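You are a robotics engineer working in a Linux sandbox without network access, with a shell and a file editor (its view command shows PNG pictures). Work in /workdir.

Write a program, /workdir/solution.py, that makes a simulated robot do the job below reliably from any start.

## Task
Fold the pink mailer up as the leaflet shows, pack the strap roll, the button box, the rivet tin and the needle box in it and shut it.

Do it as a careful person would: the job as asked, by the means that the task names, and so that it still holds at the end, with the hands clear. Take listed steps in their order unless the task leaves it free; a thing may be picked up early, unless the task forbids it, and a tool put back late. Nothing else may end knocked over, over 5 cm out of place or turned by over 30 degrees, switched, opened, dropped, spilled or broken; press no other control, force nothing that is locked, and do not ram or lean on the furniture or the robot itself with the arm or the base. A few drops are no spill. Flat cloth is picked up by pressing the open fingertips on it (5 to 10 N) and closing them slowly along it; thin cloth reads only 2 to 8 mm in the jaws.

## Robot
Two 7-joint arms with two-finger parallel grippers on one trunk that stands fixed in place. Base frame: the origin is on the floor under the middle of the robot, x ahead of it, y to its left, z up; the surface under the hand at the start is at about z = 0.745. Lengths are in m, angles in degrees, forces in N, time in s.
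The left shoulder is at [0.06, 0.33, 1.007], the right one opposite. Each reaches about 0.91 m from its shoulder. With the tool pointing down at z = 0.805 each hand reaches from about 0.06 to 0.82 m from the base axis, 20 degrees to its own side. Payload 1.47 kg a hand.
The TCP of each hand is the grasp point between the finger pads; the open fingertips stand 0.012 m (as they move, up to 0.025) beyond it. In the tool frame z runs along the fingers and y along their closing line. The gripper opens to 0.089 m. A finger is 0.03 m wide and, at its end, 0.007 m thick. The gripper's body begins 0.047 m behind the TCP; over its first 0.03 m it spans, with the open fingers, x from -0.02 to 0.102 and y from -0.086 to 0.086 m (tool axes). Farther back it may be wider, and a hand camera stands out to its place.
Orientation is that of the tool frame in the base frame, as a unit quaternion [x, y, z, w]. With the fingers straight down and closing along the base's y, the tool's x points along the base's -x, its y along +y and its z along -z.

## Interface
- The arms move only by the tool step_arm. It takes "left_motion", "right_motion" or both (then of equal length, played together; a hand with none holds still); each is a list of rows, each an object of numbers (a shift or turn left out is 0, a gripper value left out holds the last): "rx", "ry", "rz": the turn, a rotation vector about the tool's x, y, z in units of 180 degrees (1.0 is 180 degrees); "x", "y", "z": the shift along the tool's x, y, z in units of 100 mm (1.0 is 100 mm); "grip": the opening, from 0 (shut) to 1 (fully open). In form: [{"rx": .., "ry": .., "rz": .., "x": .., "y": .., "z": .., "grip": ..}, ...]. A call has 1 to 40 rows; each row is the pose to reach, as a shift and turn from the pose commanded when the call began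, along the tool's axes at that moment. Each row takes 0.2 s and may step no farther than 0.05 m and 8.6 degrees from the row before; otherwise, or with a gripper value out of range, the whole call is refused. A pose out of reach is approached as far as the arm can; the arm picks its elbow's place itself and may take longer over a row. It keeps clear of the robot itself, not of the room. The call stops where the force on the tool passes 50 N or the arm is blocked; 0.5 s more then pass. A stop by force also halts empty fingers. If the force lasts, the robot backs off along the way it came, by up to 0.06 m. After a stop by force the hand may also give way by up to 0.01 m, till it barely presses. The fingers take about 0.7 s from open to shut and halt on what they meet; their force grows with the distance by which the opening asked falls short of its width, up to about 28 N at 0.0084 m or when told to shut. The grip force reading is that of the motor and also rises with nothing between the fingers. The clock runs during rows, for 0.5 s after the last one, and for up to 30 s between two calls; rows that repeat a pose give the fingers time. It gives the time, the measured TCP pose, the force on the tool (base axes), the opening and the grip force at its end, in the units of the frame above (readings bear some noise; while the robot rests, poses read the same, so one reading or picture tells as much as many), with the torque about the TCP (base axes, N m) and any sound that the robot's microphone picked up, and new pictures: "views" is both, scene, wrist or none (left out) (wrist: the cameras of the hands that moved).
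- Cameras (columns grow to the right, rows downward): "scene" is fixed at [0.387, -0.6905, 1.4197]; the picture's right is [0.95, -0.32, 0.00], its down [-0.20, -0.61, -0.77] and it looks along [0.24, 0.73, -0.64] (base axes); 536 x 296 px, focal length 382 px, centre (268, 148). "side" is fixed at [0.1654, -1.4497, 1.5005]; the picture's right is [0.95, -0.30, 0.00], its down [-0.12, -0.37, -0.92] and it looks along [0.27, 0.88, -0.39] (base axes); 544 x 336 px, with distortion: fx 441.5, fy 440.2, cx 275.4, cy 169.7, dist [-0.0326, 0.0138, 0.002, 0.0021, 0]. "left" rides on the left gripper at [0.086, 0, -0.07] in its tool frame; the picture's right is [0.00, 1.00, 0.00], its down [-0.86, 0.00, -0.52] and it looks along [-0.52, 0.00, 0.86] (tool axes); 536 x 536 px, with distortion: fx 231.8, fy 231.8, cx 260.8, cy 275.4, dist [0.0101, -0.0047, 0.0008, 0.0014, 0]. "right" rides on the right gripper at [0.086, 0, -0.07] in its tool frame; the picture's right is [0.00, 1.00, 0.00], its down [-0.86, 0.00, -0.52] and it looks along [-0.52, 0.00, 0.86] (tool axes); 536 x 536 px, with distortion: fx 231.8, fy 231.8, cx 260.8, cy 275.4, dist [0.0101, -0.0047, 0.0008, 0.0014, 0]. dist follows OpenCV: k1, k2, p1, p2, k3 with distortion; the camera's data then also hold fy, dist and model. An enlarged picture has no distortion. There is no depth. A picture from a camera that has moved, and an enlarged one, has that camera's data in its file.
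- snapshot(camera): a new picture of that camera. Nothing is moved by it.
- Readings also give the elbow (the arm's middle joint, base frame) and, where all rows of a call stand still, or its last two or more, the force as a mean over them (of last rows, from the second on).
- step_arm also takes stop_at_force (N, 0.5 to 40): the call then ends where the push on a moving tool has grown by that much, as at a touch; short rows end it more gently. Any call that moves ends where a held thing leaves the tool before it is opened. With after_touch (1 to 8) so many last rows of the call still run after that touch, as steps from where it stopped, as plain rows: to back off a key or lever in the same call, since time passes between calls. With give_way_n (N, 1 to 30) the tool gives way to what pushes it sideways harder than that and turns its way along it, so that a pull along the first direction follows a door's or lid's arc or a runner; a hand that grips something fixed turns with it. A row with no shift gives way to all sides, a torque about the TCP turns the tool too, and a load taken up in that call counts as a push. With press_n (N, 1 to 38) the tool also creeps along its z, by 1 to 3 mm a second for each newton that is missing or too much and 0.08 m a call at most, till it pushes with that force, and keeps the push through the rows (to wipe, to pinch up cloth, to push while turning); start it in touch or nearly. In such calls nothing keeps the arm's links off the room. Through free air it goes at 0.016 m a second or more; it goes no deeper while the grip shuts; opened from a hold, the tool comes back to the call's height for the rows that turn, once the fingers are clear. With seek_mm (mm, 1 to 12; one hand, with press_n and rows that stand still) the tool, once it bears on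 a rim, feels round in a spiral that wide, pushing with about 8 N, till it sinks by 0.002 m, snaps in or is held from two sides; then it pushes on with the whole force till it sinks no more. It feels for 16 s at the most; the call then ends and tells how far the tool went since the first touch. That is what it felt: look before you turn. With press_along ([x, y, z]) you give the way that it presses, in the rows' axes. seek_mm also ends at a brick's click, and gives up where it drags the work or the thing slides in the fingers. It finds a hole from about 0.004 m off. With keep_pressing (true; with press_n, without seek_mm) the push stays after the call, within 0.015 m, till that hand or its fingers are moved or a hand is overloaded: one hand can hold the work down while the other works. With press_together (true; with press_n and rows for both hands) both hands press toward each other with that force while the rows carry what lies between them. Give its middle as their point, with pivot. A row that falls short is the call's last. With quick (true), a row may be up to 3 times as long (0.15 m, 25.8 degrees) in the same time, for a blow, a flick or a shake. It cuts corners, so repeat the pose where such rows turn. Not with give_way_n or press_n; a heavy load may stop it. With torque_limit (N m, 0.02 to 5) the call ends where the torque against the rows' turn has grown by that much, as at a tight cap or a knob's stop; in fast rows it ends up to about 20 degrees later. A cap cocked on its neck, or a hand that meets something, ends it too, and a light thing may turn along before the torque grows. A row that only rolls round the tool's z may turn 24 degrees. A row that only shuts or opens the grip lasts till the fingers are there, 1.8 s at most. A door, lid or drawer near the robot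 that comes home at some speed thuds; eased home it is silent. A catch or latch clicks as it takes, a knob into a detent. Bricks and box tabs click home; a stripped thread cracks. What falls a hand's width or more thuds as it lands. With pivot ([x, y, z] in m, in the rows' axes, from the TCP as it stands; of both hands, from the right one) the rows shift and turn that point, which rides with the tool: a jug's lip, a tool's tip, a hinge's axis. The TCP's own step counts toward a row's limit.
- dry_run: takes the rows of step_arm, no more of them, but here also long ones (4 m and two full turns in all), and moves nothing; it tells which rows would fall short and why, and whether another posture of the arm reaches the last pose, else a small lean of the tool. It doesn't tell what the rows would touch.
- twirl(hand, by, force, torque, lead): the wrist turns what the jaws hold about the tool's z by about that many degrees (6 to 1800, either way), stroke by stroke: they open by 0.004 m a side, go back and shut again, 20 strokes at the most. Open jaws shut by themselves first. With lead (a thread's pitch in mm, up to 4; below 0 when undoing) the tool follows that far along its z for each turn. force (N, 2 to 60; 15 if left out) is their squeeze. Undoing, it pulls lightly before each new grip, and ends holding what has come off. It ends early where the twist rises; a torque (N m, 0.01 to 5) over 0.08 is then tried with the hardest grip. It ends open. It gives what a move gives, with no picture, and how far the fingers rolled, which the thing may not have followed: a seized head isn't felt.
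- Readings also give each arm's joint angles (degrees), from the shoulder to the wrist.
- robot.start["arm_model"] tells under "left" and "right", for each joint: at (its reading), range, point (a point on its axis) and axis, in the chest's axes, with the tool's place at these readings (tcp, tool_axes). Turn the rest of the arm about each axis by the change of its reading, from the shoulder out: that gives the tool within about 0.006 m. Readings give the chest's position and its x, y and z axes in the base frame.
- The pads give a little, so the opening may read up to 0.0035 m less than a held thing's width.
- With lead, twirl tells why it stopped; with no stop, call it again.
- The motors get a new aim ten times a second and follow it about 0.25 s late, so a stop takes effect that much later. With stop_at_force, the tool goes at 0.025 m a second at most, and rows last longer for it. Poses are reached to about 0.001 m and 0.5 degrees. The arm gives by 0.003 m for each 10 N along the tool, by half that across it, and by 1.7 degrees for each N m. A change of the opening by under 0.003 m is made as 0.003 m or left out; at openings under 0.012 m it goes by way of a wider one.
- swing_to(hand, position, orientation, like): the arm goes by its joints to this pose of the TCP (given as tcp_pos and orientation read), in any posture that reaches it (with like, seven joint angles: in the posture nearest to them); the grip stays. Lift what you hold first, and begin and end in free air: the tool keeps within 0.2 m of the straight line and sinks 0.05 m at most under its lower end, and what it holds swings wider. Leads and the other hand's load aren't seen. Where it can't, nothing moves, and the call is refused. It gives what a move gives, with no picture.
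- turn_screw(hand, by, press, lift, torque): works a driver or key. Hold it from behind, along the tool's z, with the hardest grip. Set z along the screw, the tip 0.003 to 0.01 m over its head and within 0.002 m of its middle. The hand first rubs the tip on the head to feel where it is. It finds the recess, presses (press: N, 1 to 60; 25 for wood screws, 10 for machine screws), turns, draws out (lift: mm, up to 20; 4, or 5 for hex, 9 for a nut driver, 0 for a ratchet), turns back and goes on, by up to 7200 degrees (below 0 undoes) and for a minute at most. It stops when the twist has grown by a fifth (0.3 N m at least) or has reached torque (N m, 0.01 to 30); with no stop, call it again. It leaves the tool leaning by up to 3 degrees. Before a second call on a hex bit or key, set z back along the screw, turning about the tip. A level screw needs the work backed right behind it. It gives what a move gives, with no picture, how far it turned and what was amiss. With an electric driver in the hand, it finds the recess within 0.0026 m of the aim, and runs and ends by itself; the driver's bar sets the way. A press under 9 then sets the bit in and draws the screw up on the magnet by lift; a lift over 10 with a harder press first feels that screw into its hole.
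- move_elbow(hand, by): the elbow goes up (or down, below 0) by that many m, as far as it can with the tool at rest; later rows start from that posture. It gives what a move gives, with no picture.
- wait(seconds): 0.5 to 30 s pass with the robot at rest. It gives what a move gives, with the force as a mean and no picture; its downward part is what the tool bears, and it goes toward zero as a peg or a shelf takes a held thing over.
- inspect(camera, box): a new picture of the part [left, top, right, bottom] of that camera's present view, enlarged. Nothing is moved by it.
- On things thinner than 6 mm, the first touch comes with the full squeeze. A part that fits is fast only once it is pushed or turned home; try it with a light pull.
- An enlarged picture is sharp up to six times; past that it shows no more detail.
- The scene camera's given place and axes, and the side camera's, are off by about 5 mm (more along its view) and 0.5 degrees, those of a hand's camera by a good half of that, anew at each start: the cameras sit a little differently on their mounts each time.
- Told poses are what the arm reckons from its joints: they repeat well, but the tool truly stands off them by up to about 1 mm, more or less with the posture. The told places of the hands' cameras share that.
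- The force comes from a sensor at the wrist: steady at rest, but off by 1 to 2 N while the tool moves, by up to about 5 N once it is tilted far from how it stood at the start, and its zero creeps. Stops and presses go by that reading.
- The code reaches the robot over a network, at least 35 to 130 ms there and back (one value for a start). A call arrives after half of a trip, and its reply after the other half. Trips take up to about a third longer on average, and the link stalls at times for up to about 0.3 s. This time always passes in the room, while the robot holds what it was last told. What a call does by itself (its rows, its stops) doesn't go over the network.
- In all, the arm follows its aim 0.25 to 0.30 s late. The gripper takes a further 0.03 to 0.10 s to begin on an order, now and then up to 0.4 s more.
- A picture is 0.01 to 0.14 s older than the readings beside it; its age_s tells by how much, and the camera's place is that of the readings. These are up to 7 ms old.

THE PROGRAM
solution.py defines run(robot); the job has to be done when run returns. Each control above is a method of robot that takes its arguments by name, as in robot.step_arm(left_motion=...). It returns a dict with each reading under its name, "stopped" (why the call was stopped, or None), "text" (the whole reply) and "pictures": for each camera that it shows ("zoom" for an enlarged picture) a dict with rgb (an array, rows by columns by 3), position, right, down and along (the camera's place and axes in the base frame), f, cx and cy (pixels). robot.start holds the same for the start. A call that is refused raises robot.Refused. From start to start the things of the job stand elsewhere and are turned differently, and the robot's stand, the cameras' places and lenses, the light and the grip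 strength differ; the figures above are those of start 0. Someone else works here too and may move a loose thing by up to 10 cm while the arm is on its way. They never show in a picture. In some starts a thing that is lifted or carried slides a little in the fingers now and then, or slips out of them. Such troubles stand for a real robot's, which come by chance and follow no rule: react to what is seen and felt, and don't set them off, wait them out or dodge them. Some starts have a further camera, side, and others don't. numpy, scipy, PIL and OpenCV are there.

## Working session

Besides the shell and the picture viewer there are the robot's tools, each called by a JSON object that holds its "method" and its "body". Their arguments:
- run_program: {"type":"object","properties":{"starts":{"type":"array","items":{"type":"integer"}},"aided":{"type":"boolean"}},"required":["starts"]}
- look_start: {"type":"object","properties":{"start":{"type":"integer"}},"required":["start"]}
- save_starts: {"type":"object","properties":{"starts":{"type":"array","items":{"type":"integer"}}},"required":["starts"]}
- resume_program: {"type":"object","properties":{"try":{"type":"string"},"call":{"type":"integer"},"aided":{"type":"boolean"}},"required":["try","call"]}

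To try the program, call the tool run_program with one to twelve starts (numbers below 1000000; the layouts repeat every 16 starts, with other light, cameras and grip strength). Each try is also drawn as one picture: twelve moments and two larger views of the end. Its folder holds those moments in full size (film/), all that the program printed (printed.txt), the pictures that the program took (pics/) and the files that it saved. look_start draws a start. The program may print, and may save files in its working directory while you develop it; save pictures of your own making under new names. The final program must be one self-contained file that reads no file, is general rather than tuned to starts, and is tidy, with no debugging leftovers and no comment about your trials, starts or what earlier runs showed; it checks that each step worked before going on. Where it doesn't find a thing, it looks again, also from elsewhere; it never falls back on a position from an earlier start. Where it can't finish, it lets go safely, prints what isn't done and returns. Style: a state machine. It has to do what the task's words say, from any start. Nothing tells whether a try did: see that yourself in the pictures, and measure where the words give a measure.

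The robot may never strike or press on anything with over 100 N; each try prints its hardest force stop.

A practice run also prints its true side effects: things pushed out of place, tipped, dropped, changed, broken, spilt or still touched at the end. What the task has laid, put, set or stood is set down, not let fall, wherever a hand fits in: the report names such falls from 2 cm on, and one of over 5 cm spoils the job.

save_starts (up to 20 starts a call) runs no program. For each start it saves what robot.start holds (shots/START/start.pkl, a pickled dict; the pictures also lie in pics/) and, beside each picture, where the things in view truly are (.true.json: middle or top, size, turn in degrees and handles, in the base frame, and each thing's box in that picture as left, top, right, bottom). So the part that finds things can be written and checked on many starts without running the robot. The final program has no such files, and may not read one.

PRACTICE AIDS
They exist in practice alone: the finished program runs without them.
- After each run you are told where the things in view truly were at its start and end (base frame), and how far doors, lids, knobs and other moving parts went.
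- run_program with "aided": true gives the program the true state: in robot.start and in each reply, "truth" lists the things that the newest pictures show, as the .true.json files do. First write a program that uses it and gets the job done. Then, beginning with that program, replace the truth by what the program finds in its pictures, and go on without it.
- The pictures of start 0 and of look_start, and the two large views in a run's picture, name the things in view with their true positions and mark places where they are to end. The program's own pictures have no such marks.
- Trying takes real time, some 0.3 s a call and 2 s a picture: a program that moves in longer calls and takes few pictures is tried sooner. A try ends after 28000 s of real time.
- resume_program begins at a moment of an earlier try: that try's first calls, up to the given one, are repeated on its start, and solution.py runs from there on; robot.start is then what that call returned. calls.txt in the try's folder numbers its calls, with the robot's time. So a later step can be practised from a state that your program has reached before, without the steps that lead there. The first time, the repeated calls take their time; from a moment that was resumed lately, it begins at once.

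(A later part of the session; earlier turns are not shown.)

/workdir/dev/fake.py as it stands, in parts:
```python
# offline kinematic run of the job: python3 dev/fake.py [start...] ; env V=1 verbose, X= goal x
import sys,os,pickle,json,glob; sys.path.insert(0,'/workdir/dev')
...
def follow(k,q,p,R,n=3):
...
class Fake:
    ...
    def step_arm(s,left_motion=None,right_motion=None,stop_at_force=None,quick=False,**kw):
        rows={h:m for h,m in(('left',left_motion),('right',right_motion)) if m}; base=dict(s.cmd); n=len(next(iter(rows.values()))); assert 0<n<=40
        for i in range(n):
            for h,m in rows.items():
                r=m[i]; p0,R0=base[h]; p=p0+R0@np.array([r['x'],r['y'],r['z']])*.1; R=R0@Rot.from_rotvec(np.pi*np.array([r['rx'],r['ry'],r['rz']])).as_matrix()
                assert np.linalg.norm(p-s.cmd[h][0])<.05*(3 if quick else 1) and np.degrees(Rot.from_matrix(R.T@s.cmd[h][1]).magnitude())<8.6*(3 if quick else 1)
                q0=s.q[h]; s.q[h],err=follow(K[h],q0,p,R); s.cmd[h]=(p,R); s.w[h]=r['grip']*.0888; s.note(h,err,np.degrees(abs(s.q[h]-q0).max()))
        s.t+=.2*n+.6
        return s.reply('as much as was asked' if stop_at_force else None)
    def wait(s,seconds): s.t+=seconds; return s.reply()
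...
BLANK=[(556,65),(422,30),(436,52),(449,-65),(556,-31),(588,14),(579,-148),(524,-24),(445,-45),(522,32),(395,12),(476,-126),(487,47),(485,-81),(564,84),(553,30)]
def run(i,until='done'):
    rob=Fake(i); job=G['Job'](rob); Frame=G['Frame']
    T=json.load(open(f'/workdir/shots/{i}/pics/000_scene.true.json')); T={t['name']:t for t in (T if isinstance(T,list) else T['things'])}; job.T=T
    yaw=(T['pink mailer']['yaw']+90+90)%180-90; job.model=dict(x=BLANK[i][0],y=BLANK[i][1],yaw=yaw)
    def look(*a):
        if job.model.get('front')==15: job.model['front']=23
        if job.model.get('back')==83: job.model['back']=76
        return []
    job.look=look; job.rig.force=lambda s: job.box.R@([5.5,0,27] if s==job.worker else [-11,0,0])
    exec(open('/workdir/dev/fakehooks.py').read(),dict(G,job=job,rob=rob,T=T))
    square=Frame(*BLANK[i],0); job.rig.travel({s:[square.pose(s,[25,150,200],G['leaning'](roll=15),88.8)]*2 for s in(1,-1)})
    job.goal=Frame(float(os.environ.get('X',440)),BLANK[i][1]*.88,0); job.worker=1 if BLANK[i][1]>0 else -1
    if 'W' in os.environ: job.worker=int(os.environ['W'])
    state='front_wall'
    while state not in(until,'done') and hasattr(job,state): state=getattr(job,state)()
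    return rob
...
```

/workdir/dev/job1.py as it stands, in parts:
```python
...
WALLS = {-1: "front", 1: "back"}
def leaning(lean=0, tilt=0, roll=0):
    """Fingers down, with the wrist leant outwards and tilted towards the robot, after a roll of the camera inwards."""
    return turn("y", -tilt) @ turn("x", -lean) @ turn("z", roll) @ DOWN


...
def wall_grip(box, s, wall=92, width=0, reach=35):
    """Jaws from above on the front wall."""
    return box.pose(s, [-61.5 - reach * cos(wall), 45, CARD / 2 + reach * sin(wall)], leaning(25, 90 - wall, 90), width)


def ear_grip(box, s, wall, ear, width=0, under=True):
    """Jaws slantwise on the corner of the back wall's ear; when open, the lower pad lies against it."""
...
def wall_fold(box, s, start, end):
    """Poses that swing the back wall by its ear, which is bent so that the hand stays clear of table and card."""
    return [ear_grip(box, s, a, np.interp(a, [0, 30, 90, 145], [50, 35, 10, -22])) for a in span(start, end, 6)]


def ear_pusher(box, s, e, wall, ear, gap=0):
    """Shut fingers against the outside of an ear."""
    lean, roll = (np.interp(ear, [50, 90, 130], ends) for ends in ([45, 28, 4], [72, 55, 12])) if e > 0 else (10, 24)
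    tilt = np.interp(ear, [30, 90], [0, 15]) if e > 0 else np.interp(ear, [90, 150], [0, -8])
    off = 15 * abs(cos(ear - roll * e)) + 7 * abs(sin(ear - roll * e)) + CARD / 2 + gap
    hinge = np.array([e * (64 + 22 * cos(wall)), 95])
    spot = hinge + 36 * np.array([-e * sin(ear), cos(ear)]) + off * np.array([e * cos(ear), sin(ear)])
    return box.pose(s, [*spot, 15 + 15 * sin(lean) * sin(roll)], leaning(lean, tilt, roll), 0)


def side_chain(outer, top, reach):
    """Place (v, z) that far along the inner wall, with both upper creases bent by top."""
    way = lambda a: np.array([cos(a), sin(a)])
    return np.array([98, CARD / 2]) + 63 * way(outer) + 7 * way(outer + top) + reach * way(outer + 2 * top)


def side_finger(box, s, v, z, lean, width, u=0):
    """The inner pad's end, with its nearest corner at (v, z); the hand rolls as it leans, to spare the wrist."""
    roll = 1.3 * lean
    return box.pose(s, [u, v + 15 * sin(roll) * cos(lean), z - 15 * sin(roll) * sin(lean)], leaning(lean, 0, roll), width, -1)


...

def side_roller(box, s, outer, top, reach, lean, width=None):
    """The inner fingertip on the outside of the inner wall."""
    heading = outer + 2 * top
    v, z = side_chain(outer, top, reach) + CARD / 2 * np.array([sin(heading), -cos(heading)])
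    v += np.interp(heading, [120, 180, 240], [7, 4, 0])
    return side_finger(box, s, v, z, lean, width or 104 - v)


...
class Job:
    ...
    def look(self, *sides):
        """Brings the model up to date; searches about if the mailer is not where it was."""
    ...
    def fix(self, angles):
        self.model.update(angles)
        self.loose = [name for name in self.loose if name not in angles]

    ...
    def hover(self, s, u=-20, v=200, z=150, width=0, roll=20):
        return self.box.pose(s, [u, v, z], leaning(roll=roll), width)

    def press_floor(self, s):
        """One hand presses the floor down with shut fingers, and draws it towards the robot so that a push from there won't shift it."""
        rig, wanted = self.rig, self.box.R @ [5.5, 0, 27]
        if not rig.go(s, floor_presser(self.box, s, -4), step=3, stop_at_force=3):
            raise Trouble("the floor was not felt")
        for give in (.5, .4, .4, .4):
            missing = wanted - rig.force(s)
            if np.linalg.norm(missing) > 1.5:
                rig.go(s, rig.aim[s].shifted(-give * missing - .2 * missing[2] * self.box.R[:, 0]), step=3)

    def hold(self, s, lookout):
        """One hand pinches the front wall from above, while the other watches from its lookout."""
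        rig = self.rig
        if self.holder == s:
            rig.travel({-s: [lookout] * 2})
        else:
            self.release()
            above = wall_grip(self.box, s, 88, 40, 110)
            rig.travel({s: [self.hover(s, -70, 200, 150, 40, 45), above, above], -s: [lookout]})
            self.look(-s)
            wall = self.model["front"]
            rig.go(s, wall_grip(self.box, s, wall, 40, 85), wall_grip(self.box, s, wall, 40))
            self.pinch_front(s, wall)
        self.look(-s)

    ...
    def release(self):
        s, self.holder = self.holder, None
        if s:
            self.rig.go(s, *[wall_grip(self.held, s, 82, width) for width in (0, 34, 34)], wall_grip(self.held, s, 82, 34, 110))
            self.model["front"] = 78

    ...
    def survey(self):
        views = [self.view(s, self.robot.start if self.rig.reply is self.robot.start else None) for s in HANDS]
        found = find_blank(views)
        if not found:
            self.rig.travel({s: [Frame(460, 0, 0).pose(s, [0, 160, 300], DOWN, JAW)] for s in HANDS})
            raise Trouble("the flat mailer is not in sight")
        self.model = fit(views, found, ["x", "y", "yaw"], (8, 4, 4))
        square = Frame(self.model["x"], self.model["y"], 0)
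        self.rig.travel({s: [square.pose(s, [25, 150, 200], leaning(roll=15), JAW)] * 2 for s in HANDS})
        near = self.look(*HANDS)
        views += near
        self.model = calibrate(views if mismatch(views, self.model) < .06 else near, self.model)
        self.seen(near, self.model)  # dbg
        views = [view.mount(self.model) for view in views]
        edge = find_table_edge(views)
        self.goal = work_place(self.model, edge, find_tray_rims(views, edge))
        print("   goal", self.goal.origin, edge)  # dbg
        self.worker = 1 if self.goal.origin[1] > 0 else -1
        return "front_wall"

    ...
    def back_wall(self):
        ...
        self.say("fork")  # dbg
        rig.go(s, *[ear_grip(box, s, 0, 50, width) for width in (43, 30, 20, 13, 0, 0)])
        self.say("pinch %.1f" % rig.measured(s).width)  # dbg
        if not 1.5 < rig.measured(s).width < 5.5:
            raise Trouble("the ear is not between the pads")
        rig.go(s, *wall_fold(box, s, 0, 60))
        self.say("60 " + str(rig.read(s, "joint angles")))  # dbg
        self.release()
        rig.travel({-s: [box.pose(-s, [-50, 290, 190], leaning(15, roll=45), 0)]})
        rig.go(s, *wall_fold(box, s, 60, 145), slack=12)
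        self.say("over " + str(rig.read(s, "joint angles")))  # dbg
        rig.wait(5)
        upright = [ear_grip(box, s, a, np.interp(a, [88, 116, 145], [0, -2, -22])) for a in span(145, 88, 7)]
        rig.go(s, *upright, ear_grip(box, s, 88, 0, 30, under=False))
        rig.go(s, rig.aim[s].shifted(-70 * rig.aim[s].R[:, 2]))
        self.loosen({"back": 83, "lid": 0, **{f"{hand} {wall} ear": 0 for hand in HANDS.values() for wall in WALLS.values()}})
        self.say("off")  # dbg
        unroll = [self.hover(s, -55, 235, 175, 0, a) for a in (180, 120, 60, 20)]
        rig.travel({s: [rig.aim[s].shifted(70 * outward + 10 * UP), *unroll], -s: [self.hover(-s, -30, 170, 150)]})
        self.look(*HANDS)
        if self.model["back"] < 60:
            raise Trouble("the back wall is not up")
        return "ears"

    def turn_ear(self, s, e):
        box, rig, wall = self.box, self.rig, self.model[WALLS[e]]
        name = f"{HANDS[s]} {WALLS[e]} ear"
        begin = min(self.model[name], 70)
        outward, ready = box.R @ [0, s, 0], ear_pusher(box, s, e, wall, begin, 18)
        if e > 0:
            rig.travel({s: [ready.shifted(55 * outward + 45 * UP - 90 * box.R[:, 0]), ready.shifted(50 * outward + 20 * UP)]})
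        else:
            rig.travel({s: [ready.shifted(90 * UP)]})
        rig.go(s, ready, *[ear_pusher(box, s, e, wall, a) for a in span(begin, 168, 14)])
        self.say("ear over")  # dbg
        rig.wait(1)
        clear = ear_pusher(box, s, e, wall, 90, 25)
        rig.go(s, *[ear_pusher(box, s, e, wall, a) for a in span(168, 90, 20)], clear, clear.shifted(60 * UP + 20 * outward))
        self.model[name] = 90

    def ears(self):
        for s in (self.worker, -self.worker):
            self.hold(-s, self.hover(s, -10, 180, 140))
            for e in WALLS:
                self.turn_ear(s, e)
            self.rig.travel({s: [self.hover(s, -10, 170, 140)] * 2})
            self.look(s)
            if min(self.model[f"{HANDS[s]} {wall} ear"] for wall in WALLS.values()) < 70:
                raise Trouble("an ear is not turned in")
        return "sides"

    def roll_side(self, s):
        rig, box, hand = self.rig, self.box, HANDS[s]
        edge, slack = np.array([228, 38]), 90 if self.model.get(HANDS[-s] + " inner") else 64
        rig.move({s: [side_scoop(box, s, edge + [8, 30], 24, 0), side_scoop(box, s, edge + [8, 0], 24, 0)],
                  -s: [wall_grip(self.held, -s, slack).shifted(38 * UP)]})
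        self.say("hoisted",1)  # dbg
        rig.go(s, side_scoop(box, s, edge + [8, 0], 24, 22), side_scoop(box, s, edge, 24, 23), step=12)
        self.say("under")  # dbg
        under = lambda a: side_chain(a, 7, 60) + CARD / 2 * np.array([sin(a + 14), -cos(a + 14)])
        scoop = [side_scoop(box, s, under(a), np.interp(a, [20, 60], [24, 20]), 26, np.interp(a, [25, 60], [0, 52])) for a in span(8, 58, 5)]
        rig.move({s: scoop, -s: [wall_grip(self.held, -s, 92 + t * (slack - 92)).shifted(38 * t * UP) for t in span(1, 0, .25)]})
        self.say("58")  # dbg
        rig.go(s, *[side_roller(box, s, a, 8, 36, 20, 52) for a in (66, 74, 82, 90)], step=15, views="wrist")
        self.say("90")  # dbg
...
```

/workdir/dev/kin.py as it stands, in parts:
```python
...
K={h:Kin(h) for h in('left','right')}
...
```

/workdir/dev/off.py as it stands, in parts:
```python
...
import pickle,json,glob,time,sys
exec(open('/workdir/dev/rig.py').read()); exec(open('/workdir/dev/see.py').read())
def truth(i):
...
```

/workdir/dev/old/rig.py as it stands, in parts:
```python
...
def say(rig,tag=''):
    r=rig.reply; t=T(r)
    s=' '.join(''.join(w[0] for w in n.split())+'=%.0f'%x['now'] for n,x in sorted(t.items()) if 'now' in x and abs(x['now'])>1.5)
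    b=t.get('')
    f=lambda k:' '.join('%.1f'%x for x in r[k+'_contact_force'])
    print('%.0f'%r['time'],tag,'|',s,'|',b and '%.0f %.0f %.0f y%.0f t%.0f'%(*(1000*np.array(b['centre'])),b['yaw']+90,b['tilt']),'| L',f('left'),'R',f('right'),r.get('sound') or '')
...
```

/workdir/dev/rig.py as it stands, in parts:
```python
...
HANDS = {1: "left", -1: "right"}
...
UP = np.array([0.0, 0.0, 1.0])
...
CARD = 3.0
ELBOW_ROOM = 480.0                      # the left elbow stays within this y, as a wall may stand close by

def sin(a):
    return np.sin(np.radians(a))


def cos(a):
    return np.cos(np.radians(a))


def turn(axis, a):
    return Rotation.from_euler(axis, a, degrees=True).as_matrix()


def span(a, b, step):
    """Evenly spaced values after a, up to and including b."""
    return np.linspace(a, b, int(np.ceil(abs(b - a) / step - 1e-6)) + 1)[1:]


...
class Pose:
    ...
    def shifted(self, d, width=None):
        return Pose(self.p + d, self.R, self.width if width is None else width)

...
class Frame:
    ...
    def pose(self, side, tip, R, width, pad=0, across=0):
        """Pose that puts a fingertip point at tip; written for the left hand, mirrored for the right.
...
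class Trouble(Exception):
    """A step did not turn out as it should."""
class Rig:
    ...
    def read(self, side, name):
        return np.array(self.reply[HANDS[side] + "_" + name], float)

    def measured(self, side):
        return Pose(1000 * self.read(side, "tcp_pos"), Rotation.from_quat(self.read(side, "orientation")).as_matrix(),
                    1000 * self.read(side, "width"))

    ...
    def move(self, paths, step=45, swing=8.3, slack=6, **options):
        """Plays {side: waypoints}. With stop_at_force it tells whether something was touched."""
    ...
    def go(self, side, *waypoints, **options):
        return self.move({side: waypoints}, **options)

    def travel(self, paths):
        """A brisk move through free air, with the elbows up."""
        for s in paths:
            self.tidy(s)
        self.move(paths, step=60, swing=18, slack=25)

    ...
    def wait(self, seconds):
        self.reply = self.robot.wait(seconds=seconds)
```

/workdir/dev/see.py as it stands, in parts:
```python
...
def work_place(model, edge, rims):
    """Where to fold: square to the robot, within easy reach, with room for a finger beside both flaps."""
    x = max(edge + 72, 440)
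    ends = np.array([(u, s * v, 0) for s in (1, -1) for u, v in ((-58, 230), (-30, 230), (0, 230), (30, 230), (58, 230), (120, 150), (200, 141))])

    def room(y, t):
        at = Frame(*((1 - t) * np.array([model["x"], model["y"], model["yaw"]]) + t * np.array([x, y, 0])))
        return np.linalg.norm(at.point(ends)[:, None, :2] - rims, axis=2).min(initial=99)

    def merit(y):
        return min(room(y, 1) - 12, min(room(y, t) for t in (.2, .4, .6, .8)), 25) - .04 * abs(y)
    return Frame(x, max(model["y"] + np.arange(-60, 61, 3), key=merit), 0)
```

```bash
cd /workdir; python3 - <<'E'
s=open('dev/job1.py').read()
old=s[s.index("def ear_pusher"):s.index("def side_chain")]
new='''def ear_pusher(box, s, e, wall, ear, gap=0):
    """Shut fingers, reaching in from the side under the lid's wing, against the outside of an ear."""
    R = turn("z", np.interp(ear, [40, 150], [0, 30 if e > 0 else 0])) @ leaning(58, 0, 180)
    normal, along = np.array([e * cos(ear), sin(ear), 0]), np.array([-e * sin(ear), cos(ear), 0])
    off = np.abs(normal @ R[:, :2]) @ [15, 7] + CARD / 2 + gap
    hinge = np.array([e * (62.5 + 27 * cos(wall)), 95, 27])
    return box.pose(s, hinge + np.interp(ear, [0, 90, 168], [32, 36, 38 if e > 0 else 31]) * along + off * normal, R, 0)


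'''
s=s.replace(old,new)
old=s[s.index("def side_finger"):s.index("def side_roller")]
new='''def side_finger(box, s, v, z, lean, width):
    """The inner pad's end at (v, z), near the front wall; the higher it works, the more it tilts its camera off the lid."""
    tilt = np.interp(v, [140, 190], [12, 0])
    return box.pose(s, [-31, v, z + 15 * sin(tilt)], leaning(lean, tilt, 180), width, 1)


def side_scoop(box, s, edge, lean, depth, width=0):
    """The back of the inner finger under the side flap's edge, with its tip that much beyond it."""
    v, z = edge - depth * np.array([sin(lean), cos(lean)]) + (7 + depth / 8) * np.array([cos(lean), -sin(lean)])
    return side_finger(box, s, v, z, lean, width)


'''
s=s.replace(old,new)
old=s[s.index("    def turn_ear"):]
new='''    def turn_ear(self, s, e):
        box, rig, wall = self.box, self.rig, self.model[WALLS[e]]
        name = f"{HANDS[s]} {WALLS[e]} ear"
        begin = min(self.model[name], 70)
        outward, ready = box.R @ [0, s, 0], ear_pusher(box, s, e, wall, begin, 14)
        aside = ready.shifted(48 * outward + 25 * UP)
        rig.travel({s: [aside]})
        rig.go(s, ready, *[ear_pusher(box, s, e, wall, a) for a in span(begin, 168, 14)])
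        self.say("ear over")  # dbg
        rig.wait(1)
        rig.go(s, *[ear_pusher(box, s, e, wall, a) for a in span(168, 90, 20)], ear_pusher(box, s, e, wall, 90, 70).shifted(25 * UP))
        self.model[name] = 90

    def ears(self):
        for s in (self.worker, -self.worker):
            self.hold(-s)
            self.rig.travel({s: [self.aside(s)]})
            for e in (1, -1):
                self.turn_ear(s, e)
            self.rig.travel({s: [self.aside(s), self.lookout(s)]})
            self.look(s, -s)
            if min(self.model[f"{HANDS[s]} {wall} ear"] for wall in WALLS.values()) < 70:
                raise Trouble("an ear is not turned in")
        return "sides"

    def roll_side(self, s):
        rig, box, hand = self.rig, self.box, HANDS[s]
        edge, hoisted = np.array([228, 36]), wall_grip(self.held, -s).shifted(47 * UP)
        rig.move({s: [side_scoop(box, s, edge + [8, 50], 35, 0), side_scoop(box, s, edge + [22, -22], 35, 0)], -s: [hoisted]})
        self.say("hoisted",1)  # dbg
        rig.go(s, side_scoop(box, s, edge, 35, 28), step=12)
        self.say("under")  # dbg
        under = lambda a: side_chain(a, 7, 60) + CARD / 2 * np.array([sin(a + 14), -cos(a + 14)])
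        scoop = [side_scoop(box, s, under(a), np.interp(a, [20, 60], [35, 22]), 26, np.interp(a, [25, 60], [0, 52])) for a in span(8, 58, 5)]
        rig.move({s: scoop, -s: [hoisted.shifted(-47 * t * UP) for t in span(0, 1, .2)]})
        self.say("58")  # dbg
        rig.go(s, *[side_roller(box, s, a, 8, 36, 20, 52) for a in (66, 74, 82, 90)], step=15)
        rig.go(s, *[side_roller(box, s, 90, t, 36, 20, 52) for t in (16, 23, 30)], step=15)
        self.say("t30")  # dbg
        rig.go(s, *[side_roller(box, s, 90, t, 36, 18, 52) for t in (37, 45)], step=15, views="wrist")
        self.say("t45")  # dbg
        for t, lean in ((53, 13), (61, 8), (69, 3), (77, 0), (84, 0)):
            rig.go(s, side_roller(box, s, 90, t, 35, lean), step=5, views="wrist" if t == 69 else "none")
            self.say("t%d w %.1f" % (t, rig.measured(s).width))  # dbg
        rig.go(s, *[side_finger(box, s, 91.5, 26, 0, 6)] * 2)
        self.say("squeeze w %.1f" % rig.measured(s).width)  # dbg
        self.fix({hand + " outer": 90, hand + " top": 90, hand + " inner": 90, hand + " front ear": 90, hand + " back ear": 90})
        rig.go(s, side_finger(box, s, 76, 26, 0, 40), side_finger(box, s, 78, 100, 0, 40), self.lookout(s))
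        self.say("open")  # dbg

    def sides(self):
        for s in (-self.worker, self.worker):
            self.hold(-s)
            self.roll_side(s)
            self.look(s, -s)
        self.release()
        return "pack"
'''
s=s.replace(old,new)
s=s.replace('''    def press_floor(self, s):''','''    def lookout(self, s):
        return self.hover(s, -55, 175, 135, 40, 165)

    def aside(self, s):
        return self.box.pose(s, [-20, 215, 110], leaning(45, 0, 180), 0)

    def press_floor(self, s):''')
s=s.replace('''    def hold(self, s, lookout):
        """One hand pinches the front wall from above, while the other watches from its lookout."""
        rig = self.rig
''','''    def hold(self, s, lookout=None):
        """One hand pinches the front wall from above, while the other watches from its lookout."""
        rig, lookout = self.rig, lookout or self.lookout(-s)
''')
s=s.replace("[self.hover(s, -70, 200, 150, 40, 45), above, above]","[self.hover(s, -70, 180, 140, 40, 90), above, above]")
s=s.replace("rig.travel({-s: [box.pose(-s, [-50, 290, 190], leaning(15, roll=45), 0)]})","rig.travel({-s: [self.hover(-s, -60, 260, 150, 40, 90), self.hover(-s, -55, 270, 150, 40, 165)]})")
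s=s.replace("wall_fold(box, s, 60, 145), slack=12)","wall_fold(box, s, 60, 147), slack=12)").replace("rig.wait(5)","rig.wait(25)").replace("span(145, 88, 7)]","span(147, 92, 7)]").replace("ear_grip(box, s, 88, 0, 30, under=False)","ear_grip(box, s, 92, 0, 30, under=False)").replace('"back": 83','"back": 88')
old=s[s.index("        unroll = "):s.index("        self.look(*HANDS)\n        if self.model[\"back\"]")]
s=s.replace(old,"        rig.travel({s: [rig.aim[s].shifted(50 * outward + 10 * UP), self.hover(s, -55, 250, 150, 40, 165), self.lookout(s)], -s: [self.lookout(-s)]})\n")
s=s.replace("self.worker = 1 if self.goal.origin[1] > 0 else -1","self.worker = 1 if self.goal.origin[1] > 45 else -1")
open('dev/job1.py','w').write(s)
s=open('dev/see.py').read()
s=s.replace("x = max(edge + 72, 440)","x = min(edge + 215, 495)")
open('dev/see.py','w').write(s)
s=open('dev/fake.py').read()
s=s.replace("float(os.environ.get('X',440))","float(os.environ.get('X',465 if BLANK[i][0]<440 else 495))").replace("job.worker=1 if BLANK[i][1]>0 else -1","job.worker=1 if BLANK[i][1]*.88>45 else -1").replace("==83: job.model['back']=76","==83: pass")
s=s.replace("q0=s.q[h]; s.q[h],err=follow(K[h],q0,p,R)","q0=s.q[h]; s.q[h],err=follow(K[h],q0,p,R)\n                if err>1: s.q[h],err=follow(K[h],q0,p,R,16)\n                pass")
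open('dev/fake.py','w').write(s)
E
sed -i 's/ELBOW_ROOM = 480.0 /ELBOW_ROOM = 999.0 /' dev/rig.py; cat > dev/fall.sh <<'E'
#!/bin/bash
export OMP_NUM_THREADS=1 OPENBLAS_NUM_THREADS=1; cd /workdir
python3 dev/fake.py 0 1 2 3 4 5 6 7 > /tmp/fa.txt 2>&1 & python3 dev/fake.py 8 9 10 11 12 13 14 15 > /tmp/fb.txt 2>&1; wait; cat /tmp/fa.txt /tmp/fb.txt | sed "s/'//g"
E
chmod +x dev/fall.sh; V=wall,err,jump dev/fall.sh
```

```text
0 t=188 elbows 5 maxy 0.571 {wall: 0, err: 0, lim: 2, gap: 4, jump: 1, low: 0}
     back_wall:773 r jump 74 [85, 13, -33, 134, 131, 2, -172]
1 t=186 elbows 4 maxy 0.397 {wall: 0, err: 0, lim: 3, gap: 0, jump: 1, low: 0}
     back_wall:773 l jump 64 [-33, -10, 79, 151, 128, 9, -173]
2 t=190 elbows 7 maxy 0.576 {wall: 0, err: 0, lim: 10, gap: 4, jump: 2, low: 0}
     release:686<back_wall:780 r jump 37 [-74, 13, 114, 148, 11, 15, -62]
     back_wall:782 l jump 36 [-56, 36, 56, 135, 61, 31, -175]
3 t=187 elbows 4 maxy 0.401 {wall: 0, err: 0, lim: 1, gap: 8, jump: 0, low: 0}
4 t=200 elbows 13 maxy 0.443 {wall: 0, err: 41, lim: 49, gap: 4, jump: 4, low: 18}
      l err 8 [-105, -83, 68, 90, 82, 112, 175]
     front_wall:712 l err 220 [-125, -105, 22, 113, 69, 160, 175]
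     front_wall:716 l err 353 [-134, -115, 0, 118, 35, 177, 175]
     front_wall:717 l err 359 [-134, -115, 0, 118, 35, 177, 175]
     lift_edge:743<front_wall:723 l err 362 [-134, -115, 0, 118, 35, 177, 175]
     lift_edge:751<front_wall:723 l err 361 [-134, -115, 0, 118, 35, 177, 175]
     lift_edge:752<front_wall:723 l err 325 [-134, -115, 2, 121, 35, 177, 175]
     front_wall:732 l err 356 [-135, -115, 0, 118, 36, 177, 175]
     pinch_front:676<front_wall:734 l err 328 [-131, -115, 24, 136, 47, 177, 175]
     pinch_front:680<front_wall:734 l err 325 [-130, -115, 27, 134, 46, 177, 175]
     place:759 l err 311 [-129, -115, 27, 134, 47, 177, 175]
     place:762 l err 279 [-126, -115, 31, 130, 47, 177, 175]
     place:764 l err 284 [-126, -115, 27, 133, 47, 177, 175]
     back_wall:773 l err 292 [-131, -115, 2, 153, 45, 177, 175]
     back_wall:775 l err 297 [-130, -115, 4, 152, 45, 177, 175]
     release:686<back_wall:780 l err 293 [-128, -115, 20, 140, 48, 177, 175]
     back_wall:781 l err 206 [-132, -115, 15, 134, 48, 177, 175]
     back_wall:788 l err 105 [-175, -116, -7, 113, -113, 174, 60]
     back_wall:788 l jump 112 [-175, -116, -7, 113, -113, 174, 60]
     hold:667<ears:808 l err 160 [-175, -116, -26, 104, -113, 131, -11]
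     hold:670<ears:808 l err 231 [-175, -116, -41, 106, -122, 118, -10]
     pinch_front:676<hold:671 l err 231 [-175, -116, -42, 105, -123, 117, -11]
     pinch_front:680<hold:671 l err 250 [6, -116, 156, 180, -175, 110, -72]
     release:686<hold:665 l err 224 [-175, -116, -39, 99, -121, 117, -14]
     ears:809 l err 174 [-169, -116, 18, 106, -125, 163, 51]
     ears:809 l jump 42 [-144, -116, 52, 129, -167, 177, 18]
     turn_ear:800<ears:811 l err 135 [-144, -116, 55, 119, -167, 167, 15]
     turn_ear:801<ears:811 l err 199 [-123, -116, 74, 127, -174, 142, 15]
     turn_ear:801<ears:811 l jump 53 [-65, -116, 116, 148, -174, 102, 3]
     turn_ear:803<ears:811 l err 119 [-75, -116, 117, 159, -175, 142, -16]
     ears:812 l err 315 [8, -116, 174, 181, -175, 113, -3]
     ears:812 l jump 34 [-16, -116, 149, 181, -175, 129, -2]
     hold:663<sides:837 l err 315 [8, -116, 174, 181, -175, 113, -3]
     roll_side:821<sides:838 l err 302 [16, -116, 175, 181, -175, 111, 8]
     roll_side:822<sides:838 l err 204 [-39, -116, 145, 176, -175, 126, -16]
     roll_side:825<sides:838 l err 289 [8, -116, 156, 181, -175, 115, -69]
     roll_side:826<sides:838 l err 240 [10, -116, 166, 181, -175, 98, 14]
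     roll_side:827<sides:838 l err 242 [13, -116, 167, 181, -175, 97, 16]
     roll_side:828<sides:838 l err 244 [19, -116, 171, 181, -175, 96, 21]
     roll_side:830<sides:838 l err 285 [2, -116, 175, 181, -175, 102, 4]
     roll_side:831<sides:838 l err 279 [1, -116, 175, 181, -175, 102, 3]
     roll_side:833<sides:838 l err 314 [9, -116, 175, 181, -175, 112, -1]
     hold:667<sides:837 l err 315 [9, -116, 175, 181, -175, 113, -17]
     hold:670<sides:837 l err 238 [13, -116, 160, 181, -175, 100, -71]
     release:686<sides:840 l err 239 [15, -116, 161, 181, -175, 98, -70]
5 t=200 elbows 13 maxy 0.432 {wall: 0, err: 40, lim: 49, gap: 3, jump: 4, low: 18}
     front_wall:712 l err 245 [-121, -102, 34, 121, 64, 145, 175]
     front_wall:716 l err 339 [-139, -115, 2, 119, 48, 176, 175]
     front_wall:717 l err 346 [-139, -115, 2, 119, 48, 176, 175]
     lift_edge:743<front_wall:723 l err 349 [-139, -115, 2, 119, 48, 176, 175]
     lift_edge:751<front_wall:723 l err 348 [-139, -115, 2, 119, 48, 176, 175]
     lift_edge:752<front_wall:723 l err 310 [-138, -115, 4, 121, 48, 176, 175]
     front_wall:732 l err 344 [-139, -115, 2, 119, 48, 176, 175]
     pinch_front:676<front_wall:734 l err 307 [-134, -115, 29, 133, 60, 176, 175]
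     pinch_front:680<front_wall:734 l err 304 [-134, -115, 31, 130, 59, 176, 175]
     place:759 l err 295 [-133, -115, 31, 131, 58, 176, 175]
     place:762 l err 256 [-128, -115, 32, 130, 50, 176, 175]
     place:764 l err 261 [-128, -115, 29, 134, 51, 176, 175]
     back_wall:773 l err 269 [-132, -115, 6, 154, 50, 176, 175]
     back_wall:775 l err 275 [-132, -115, 7, 153, 50, 176, 175]
     release:686<back_wall:780 l err 270 [-130, -115, 22, 141, 52, 176, 175]
     back_wall:781 l err 184 [-134, -115, 17, 134, 51, 176, 175]
     back_wall:788 l err 165 [-167, -115, 0, 117, -8, 177, 170]
     back_wall:788 l jump 110 [-175, -115, -8, 112, -114, 172, 60]
     hold:667<ears:808 l err 178 [-175, -115, -17, 106, -112, 139, -12]
     hold:670<ears:808 l err 256 [-175, -115, -31, 111, -119, 129, -11]
     pinch_front:676<hold:671 l err 256 [-175, -115, -31, 109, -120, 128, -12]
     pinch_front:680<hold:671 l err 242 [-175, -115, -28, 100, -118, 127, -17]
     release:686<hold:665 l err 248 [-175, -115, -30, 101, -120, 126, -17]
     ears:809 l err 162 [-166, -115, 26, 110, -135, 171, 41]
     ears:809 l jump 39 [-148, -115, 52, 126, -174, 177, 8]
     turn_ear:800<ears:811 l err 115 [-147, -115, 57, 117, -174, 167, 6]
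     turn_ear:801<ears:811 l err 196 [-124, -115, 77, 134, -174, 147, 13]
     turn_ear:801<ears:811 l jump 59 [-65, -115, 116, 151, -174, 105, 4]
     turn_ear:803<ears:811 l err 133 [-78, -116, 118, 160, -175, 146, -18]
     ears:812 l err 307 [4, -116, 175, 181, -175, 113, -7]
     ears:812 l jump 37 [-2, -116, 167, 181, -175, 114, -4]
     hold:663<sides:837 l err 306 [4, -116, 175, 181, -175, 113, -7]
     roll_side:821<sides:838 l err 296 [-24, -116, 152, 181, -174, 133, -9]
     roll_side:822<sides:838 l err 213 [-43, -116, 147, 177, -174, 129, -20]
     roll_side:825<sides:838 l err 282 [3, -116, 156, 181, -175, 118, -73]
     roll_side:826<sides:838 l err 230 [3, -116, 164, 181, -174, 100, 8]
     roll_side:827<sides:838 l err 231 [5, -116, 165, 181, -174, 99, 9]
     roll_side:828<sides:838 l err 230 [13, -116, 169, 181, -174, 97, 16]
     roll_side:830<sides:838 l err 265 [-2, -116, 175, 181, -175, 102, 1]
     roll_side:831<sides:838 l err 259 [-2, -116, 175, 181, -175, 102, 0]
     roll_side:833<sides:838 l err 304 [4, -116, 175, 181, -175, 113, -6]
     hold:667<sides:837 l err 306 [4, -116, 175, 181, -175, 113, -22]
     hold:670<sides:837 l err 224 [6, -116, 159, 181, -175, 103, -76]
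     release:686<sides:840 l err 225 [8, -116, 159, 181, -175, 101, -75]
6 t=184 elbows 2 maxy 0.339 {wall: 0, err: 0, lim: 1, gap: 3, jump: 1, low: 0}
     back_wall:782 r jump 36 [-51, 34, 39, 126, 55, 46, -173]
7 t=186 elbows 4 maxy 0.391 {wall: 0, err: 0, lim: 2, gap: 5, jump: 3, low: 0}
     back_wall:773 l jump 76 [97, 11, -49, 140, 128, 5, -172]
     release:686<back_wall:780 l jump 40 [103, -9, -66, 145, 24, 19, -77]
     back_wall:782 r jump 49 [-48, 38, 52, 129, 63, 30, -173]
8 t=187 elbows 4 maxy 0.422 {wall: 0, err: 0, lim: 2, gap: 0, jump: 1, low: 0}
     back_wall:773 l jump 81 [86, 12, -36, 136, 132, 3, -174]
9 t=187 elbows 4 maxy 0.377 {wall: 0, err: 1, lim: 2, gap: 0, jump: 2, low: 0}
     back_wall:773 l err 17 [26, -1, 16, 146, 120, 2, -173]
     back_wall:773 l jump 72 [-42, -24, 88, 152, 135, 20, -174]
     back_wall:782 r jump 34 [-43, 41, 56, 128, 67, 24, -174]
10 t=189 elbows 6 maxy 0.391 {wall: 0, err: 0, lim: 3, gap: 0, jump: 2, low: 0}
     back_wall:773 l jump 67 [-42, -9, 91, 148, 132, 7, -175]
     release:686<back_wall:780 l jump 32 [-39, -14, 76, 148, 70, 30, -113]
11 t=184 elbows 2 maxy 0.349 {wall: 0, err: 0, lim: 1, gap: 0, jump: 0, low: 0}
12 t=185 elbows 3 maxy 0.380 {wall: 0, err: 1, lim: 4, gap: 2, jump: 1, low: 0}
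     back_wall:773 l err 3 [-43, -5, 84, 149, 123, 8, -175]
     back_wall:782 r jump 48 [-45, 46, 60, 128, 64, 18, -171]
13 t=184 elbows 2 maxy 0.367 {wall: 0, err: 0, lim: 1, gap: 8, jump: 1, low: 0}
     back_wall:782 r jump 33 [-45, 33, 41, 128, 63, 41, -175]
14 t=189 elbows 5 maxy 0.574 {wall: 0, err: 0, lim: 3, gap: 0, jump: 1, low: 0}
     back_wall:773 r jump 60 [80, 15, -26, 131, 133, 0, -173]
15 t=187 elbows 4 maxy 0.376 {wall: 0, err: 1, lim: 3, gap: 8, jump: 1, low: 0}
     back_wall:773 l err 17 [3, -1, 40, 146, 120, 3, -172]
     back_wall:773 l jump 49 [-43, -24, 89, 151, 135, 19, -175]
```

```bash
cd /workdir; ls dev; wc -l dev/*.py; cat dev/mk.sh; cat dev/rig.py
```

```text
base.py
cam.py
clear.py
dbg.py
exp1.py
fake.py
fakehooks.py
fall.sh
ikwall.py
ikwall2.py
job1.py
kin.py
mk.sh
mont.py
off.py
old
res.py
rig.py
see.py
sk1.py
sk2.py
sk3.py
t1.py
t2.py
t3.py
t4.py
t5.py
t6.py
   54 dev/base.py
   16 dev/cam.py
   62 dev/clear.py
   67 dev/dbg.py
   11 dev/exp1.py
   84 dev/fake.py
    1 dev/fakehooks.py
   28 dev/ikwall.py
   21 dev/ikwall2.py
  354 dev/job1.py
   41 dev/kin.py
   18 dev/mont.py
   20 dev/off.py
    9 dev/res.py
  233 dev/rig.py
  279 dev/see.py
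   70 dev/sk1.py
   18 dev/sk2.py
   35 dev/sk3.py
   26 dev/t1.py
   70 dev/t2.py
   32 dev/t3.py
    2 dev/t4.py
   13 dev/t5.py
    8 dev/t6.py
 1572 total
#!/bin/bash
# mk.sh 'python body of run()'
cd /workdir; cat dev/rig.py dev/see*.py dev/job?.py dev/dbg.py dev/exp1.py > solution.py; printf '\n\ndef run(robot):\n    %s\n' "$1" >> solution.py; python3 -c "import ast;ast.parse(open('solution.py').read())"; python3 -m pyflakes solution.py 2>/dev/null | head
import re

import numpy as np
import cv2
from scipy.spatial.transform import Rotation

# Lengths are in mm and angles in degrees unless a name says otherwise.
HANDS = {1: "left", -1: "right"}
DOWN = np.diag([-1.0, 1.0, -1.0])       # fingers down, closing along v, camera towards the robot
HALF_TURN = np.diag([-1.0, -1.0, 1.0])
UP = np.array([0.0, 0.0, 1.0])
JAW = 88.8
TABLE = 745.0
CARD = 3.0
ELBOW_ROOM = 999.0                      # the left elbow stays within this y, as a wall may stand close by


def sin(a):
    return np.sin(np.radians(a))


def cos(a):
    return np.cos(np.radians(a))


def turn(axis, a):
    return Rotation.from_euler(axis, a, degrees=True).as_matrix()


def span(a, b, step):
    """Evenly spaced values after a, up to and including b."""
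    return np.linspace(a, b, int(np.ceil(abs(b - a) / step - 1e-6)) + 1)[1:]


def tip_length(width):
    """How far the fingertips stand beyond the TCP at this opening."""
    return np.interp(width / JAW, [0, .1, .2, .35, .5, .62, .75, .88, 1], [24.1, 24.8, 25.1, 24.9, 23.7, 22.1, 19.6, 16.4, 12.3])


class Pose:
    """TCP place and axes in the base frame, and the opening."""

    def __init__(self, p, R, width):
        self.p, self.R, self.width = np.array(p, float), R, float(width)

    def shifted(self, d, width=None):
        return Pose(self.p + d, self.R, self.width if width is None else width)

    def toward(self, other, t):
        rotvec = Rotation.from_matrix(self.R.T @ other.R).as_rotvec()
        return Pose(self.p + t * (other.p - self.p), self.R @ Rotation.from_rotvec(t * rotvec).as_matrix(),
                    self.width + t * (other.width - self.width))

    def angle_to(self, other):
        return np.degrees(Rotation.from_matrix(self.R.T @ other.R).magnitude())


class Frame:
    """The mailer's floor: u towards the lid, v to the left, z up from the table."""

    def __init__(self, x, y, yaw, z=TABLE):
        self.origin, self.yaw, self.R = np.array([x, y, z], float), yaw, turn("z", yaw)

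    def point(self, p, side=1):
        return self.origin + (np.asarray(p, float) * [1, side, 1]) @ self.R.T

    def local(self, p, side=1):
        return ((np.asarray(p, float) - self.origin) @ self.R) * [1, side, 1]

    def pose(self, side, tip, R, width, pad=0, across=0):
        """Pose that puts a fingertip point at tip; written for the left hand, mirrored for the right.

        pad is +1 or -1 for the end of that finger's pad and 0 for the point between the two."""
        mirror = np.diag([1.0, side, 1.0])
        tcp = np.asarray(tip, float) - R @ [across, pad * width / 2, tip_length(width)]
        return Pose(self.point(tcp, side), self.R @ mirror @ R @ mirror, width)


class Arm:
    """The arm's kinematics, to foresee where its elbow goes: it follows a path with the least motion of its joints."""

    def __init__(self, model, chest):
        self.zero, self.axes = np.radians(model["at"]), np.array(model["axis"], float)
        self.points = 1000 * (np.array([*model["point"], model["tcp"]]) + chest)
        self.tool = Rotation.from_matrix(np.transpose(model["tool_axes"])).as_matrix()

    def chain(self, joints):
        """Points of the joints and the TCP, the joints' axes and the tool's."""
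        R, points, axes = np.eye(3), [self.points[0]], []
        for axis, link, angle in zip(self.axes, np.diff(self.points, axis=0), joints - self.zero):
            axes.append(R @ axis)
            R = R @ cv2.Rodrigues(axis * angle)[0]
            points.append(points[-1] + R @ link)
        return np.array(points), np.array(axes), R @ self.tool

    def elbows(self, joints, poses):
        """For each pose, the places of the upper arm's end and of the elbow."""
        joints, places = np.radians(joints), []
        for pose in poses:
            for share in (.25, .33, .5, 1):
                points, axes, R = self.chain(joints)
                error = np.concatenate([(pose.p - points[-1]) / 1000, cv2.Rodrigues(pose.R @ R.T)[0].ravel()])
                slopes = np.vstack([np.cross(axes, points[-1] - points[:-1]).T / 1000, axes.T])
                joints = joints + share * slopes.T @ np.linalg.solve(slopes @ slopes.T + 1e-4 * np.eye(6), error)
            places.append(points[2:4])
        return np.array(places)


class Trouble(Exception):
    """A step did not turn out as it should."""


class Rig:
    """Turns lists of poses into step_arm rows and keeps track of what was commanded."""

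    def __init__(self, robot):
        self.robot = robot
        self.reply = robot.start
        self.aim = {s: self.measured(s) for s in HANDS}
        self.unsure = {s: False for s in HANDS}
        self.heard = ""
        self.left_arm = Arm(robot.start["arm_model"]["left"], np.array(robot.start["chest position"]))
        self.shoulder = self.left_arm.points[0]

    def read(self, side, name):
        return np.array(self.reply[HANDS[side] + "_" + name], float)

    def measured(self, side):
        return Pose(1000 * self.read(side, "tcp_pos"), Rotation.from_quat(self.read(side, "orientation")).as_matrix(),
                    1000 * self.read(side, "width"))

    def force(self, side):
        return self.read(side, "contact_force")

    def resync(self, side):
        now = self.measured(side)
        self.aim[side] = Pose(now.p, now.R, self.aim[side].width)

    def dense(self, side, waypoints, step, swing):
        poses, last = [], self.aim[side]
        for goal in waypoints:
            count = max(1, np.linalg.norm(goal.p - last.p) / step, last.angle_to(goal) / swing)
            poses += [last.toward(goal, t) for t in span(0, 1, 1 / np.ceil(count))]
            last = goal
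        return poses

    def rows(self, side, poses):
        start, rows = self.aim[side], []
        for pose in poses:
            shift = start.R.T @ (pose.p - start.p) / 100
            rotvec = Rotation.from_matrix(start.R.T @ pose.R).as_rotvec() / np.pi
            values = [*shift, *rotvec, np.clip(pose.width / JAW, 0, 1)]
            rows.append(dict(zip(("x", "y", "z", "rx", "ry", "rz", "grip"), map(float, values))))
        return rows

    def call(self, chunk, options):
        """One step_arm call; tells what kept it from its last row, if anything."""
        self.reply = self.robot.step_arm(**{HANDS[s] + "_motion": self.rows(s, poses) for s, poses in chunk.items()}, **options)
        self.heard += str(self.reply.get("sound") or "")
        short = self.reply["stopped"] or " ".join(line for line in self.reply["text"].split("\n") if "out of reach" in line)
        for s, poses in chunk.items():
            self.aim[s] = poses[-1]
            if short or "press_n" in options:
                self.resync(s)
                self.unsure[s] = True
            elif self.unsure[s] and np.linalg.norm(self.force(s)) < 1.5:
                self.resync(s)
                self.unsure[s] = False
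        if short and "stop_at_force" not in options: print("   SHORT", short[:170], [self.read(s, "joint angles").round() for s in HANDS], [self.force(s) for s in HANDS])  # dbg
        return short

    def raise_elbow(self, side):
        self.reply = self.robot.move_elbow(hand=HANDS[side], by=.3)

    def tidy(self, side):
        """Raises an elbow that has sagged to either side."""
        shoulder = self.shoulder * [1, side, 1]
        way = (self.aim[side].p - 260 * self.aim[side].R[:, 2] - shoulder)[:2]
        if abs(np.linalg.det([way / np.linalg.norm(way), (1000 * self.read(side, "elbow") - shoulder)[:2]])) > 35:
            self.raise_elbow(side)

    def safe_rows(self, todo):
        """How many of these rows keep the left elbow off the wall beside the table; raises it first if none do."""
        for _ in range(2 if 1 in todo else 0):
            wide = self.left_arm.elbows(self.read(1, "joint angles"), todo[1][:40])[..., 1].max(axis=1) > ELBOW_ROOM
            if not wide[:4].any():
                return int(wide.argmax()) - 2 if wide.any() else 40
            print("   elbow up", self.read(1, "elbow"), wide.argmax())  # dbg
            self.raise_elbow(1)
        return 4 if 1 in todo else 40

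    def plan(self, paths, step, swing):
        todo = {s: self.dense(s, way, step, swing) for s, way in paths.items()}
        length = max(map(len, todo.values()))
        return {s: poses + poses[-1:] * (length - len(poses)) for s, poses in todo.items()}, length

    def move(self, paths, step=45, swing=8.3, slack=6, **options):
        """Plays {side: waypoints}. With stop_at_force it tells whether something was touched."""
        if swing > 8.6:
            options["quick"] = True
        for _ in range(12):
            todo, length = self.plan(paths, step, swing)
            done = self.safe_rows(todo)
            short = self.call({s: poses[:done] for s, poses in todo.items()}, options)
            if "as much as was asked" in short:
                return True
            if "passed its limit" in short or "blocked" in short:
                raise Trouble("a hand ran into something")
            if "left the tool" in short:
                done = int(re.search(r"row (\d+)", short).group(1)) - 1
            if done >= length:
                if short and any(np.linalg.norm(self.aim[s].p - poses[-1].p) > slack or self.aim[s].angle_to(poses[-1]) > 1.5 * slack
                                 for s, poses in todo.items()):
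                    raise Trouble("a pose is out of reach")
                return False
            paths = {s: poses[done:] for s, poses in todo.items()}
        raise Trouble("a move kept being stopped")

    def go(self, side, *waypoints, **options):
        return self.move({side: waypoints}, **options)

    def travel(self, paths):
        """A brisk move through free air, with the elbows up."""
        for s in paths:
            self.tidy(s)
        self.move(paths, step=60, swing=18, slack=25)

    def press(self, side, direction, newtons, waypoints, **options):
        along = [float(x) for x in self.aim[side].R.T @ direction]
        self.go(side, *waypoints, press_n=newtons, press_along=along, slack=np.inf, **options)

    def wait(self, seconds):
        self.reply = self.robot.wait(seconds=seconds)
```

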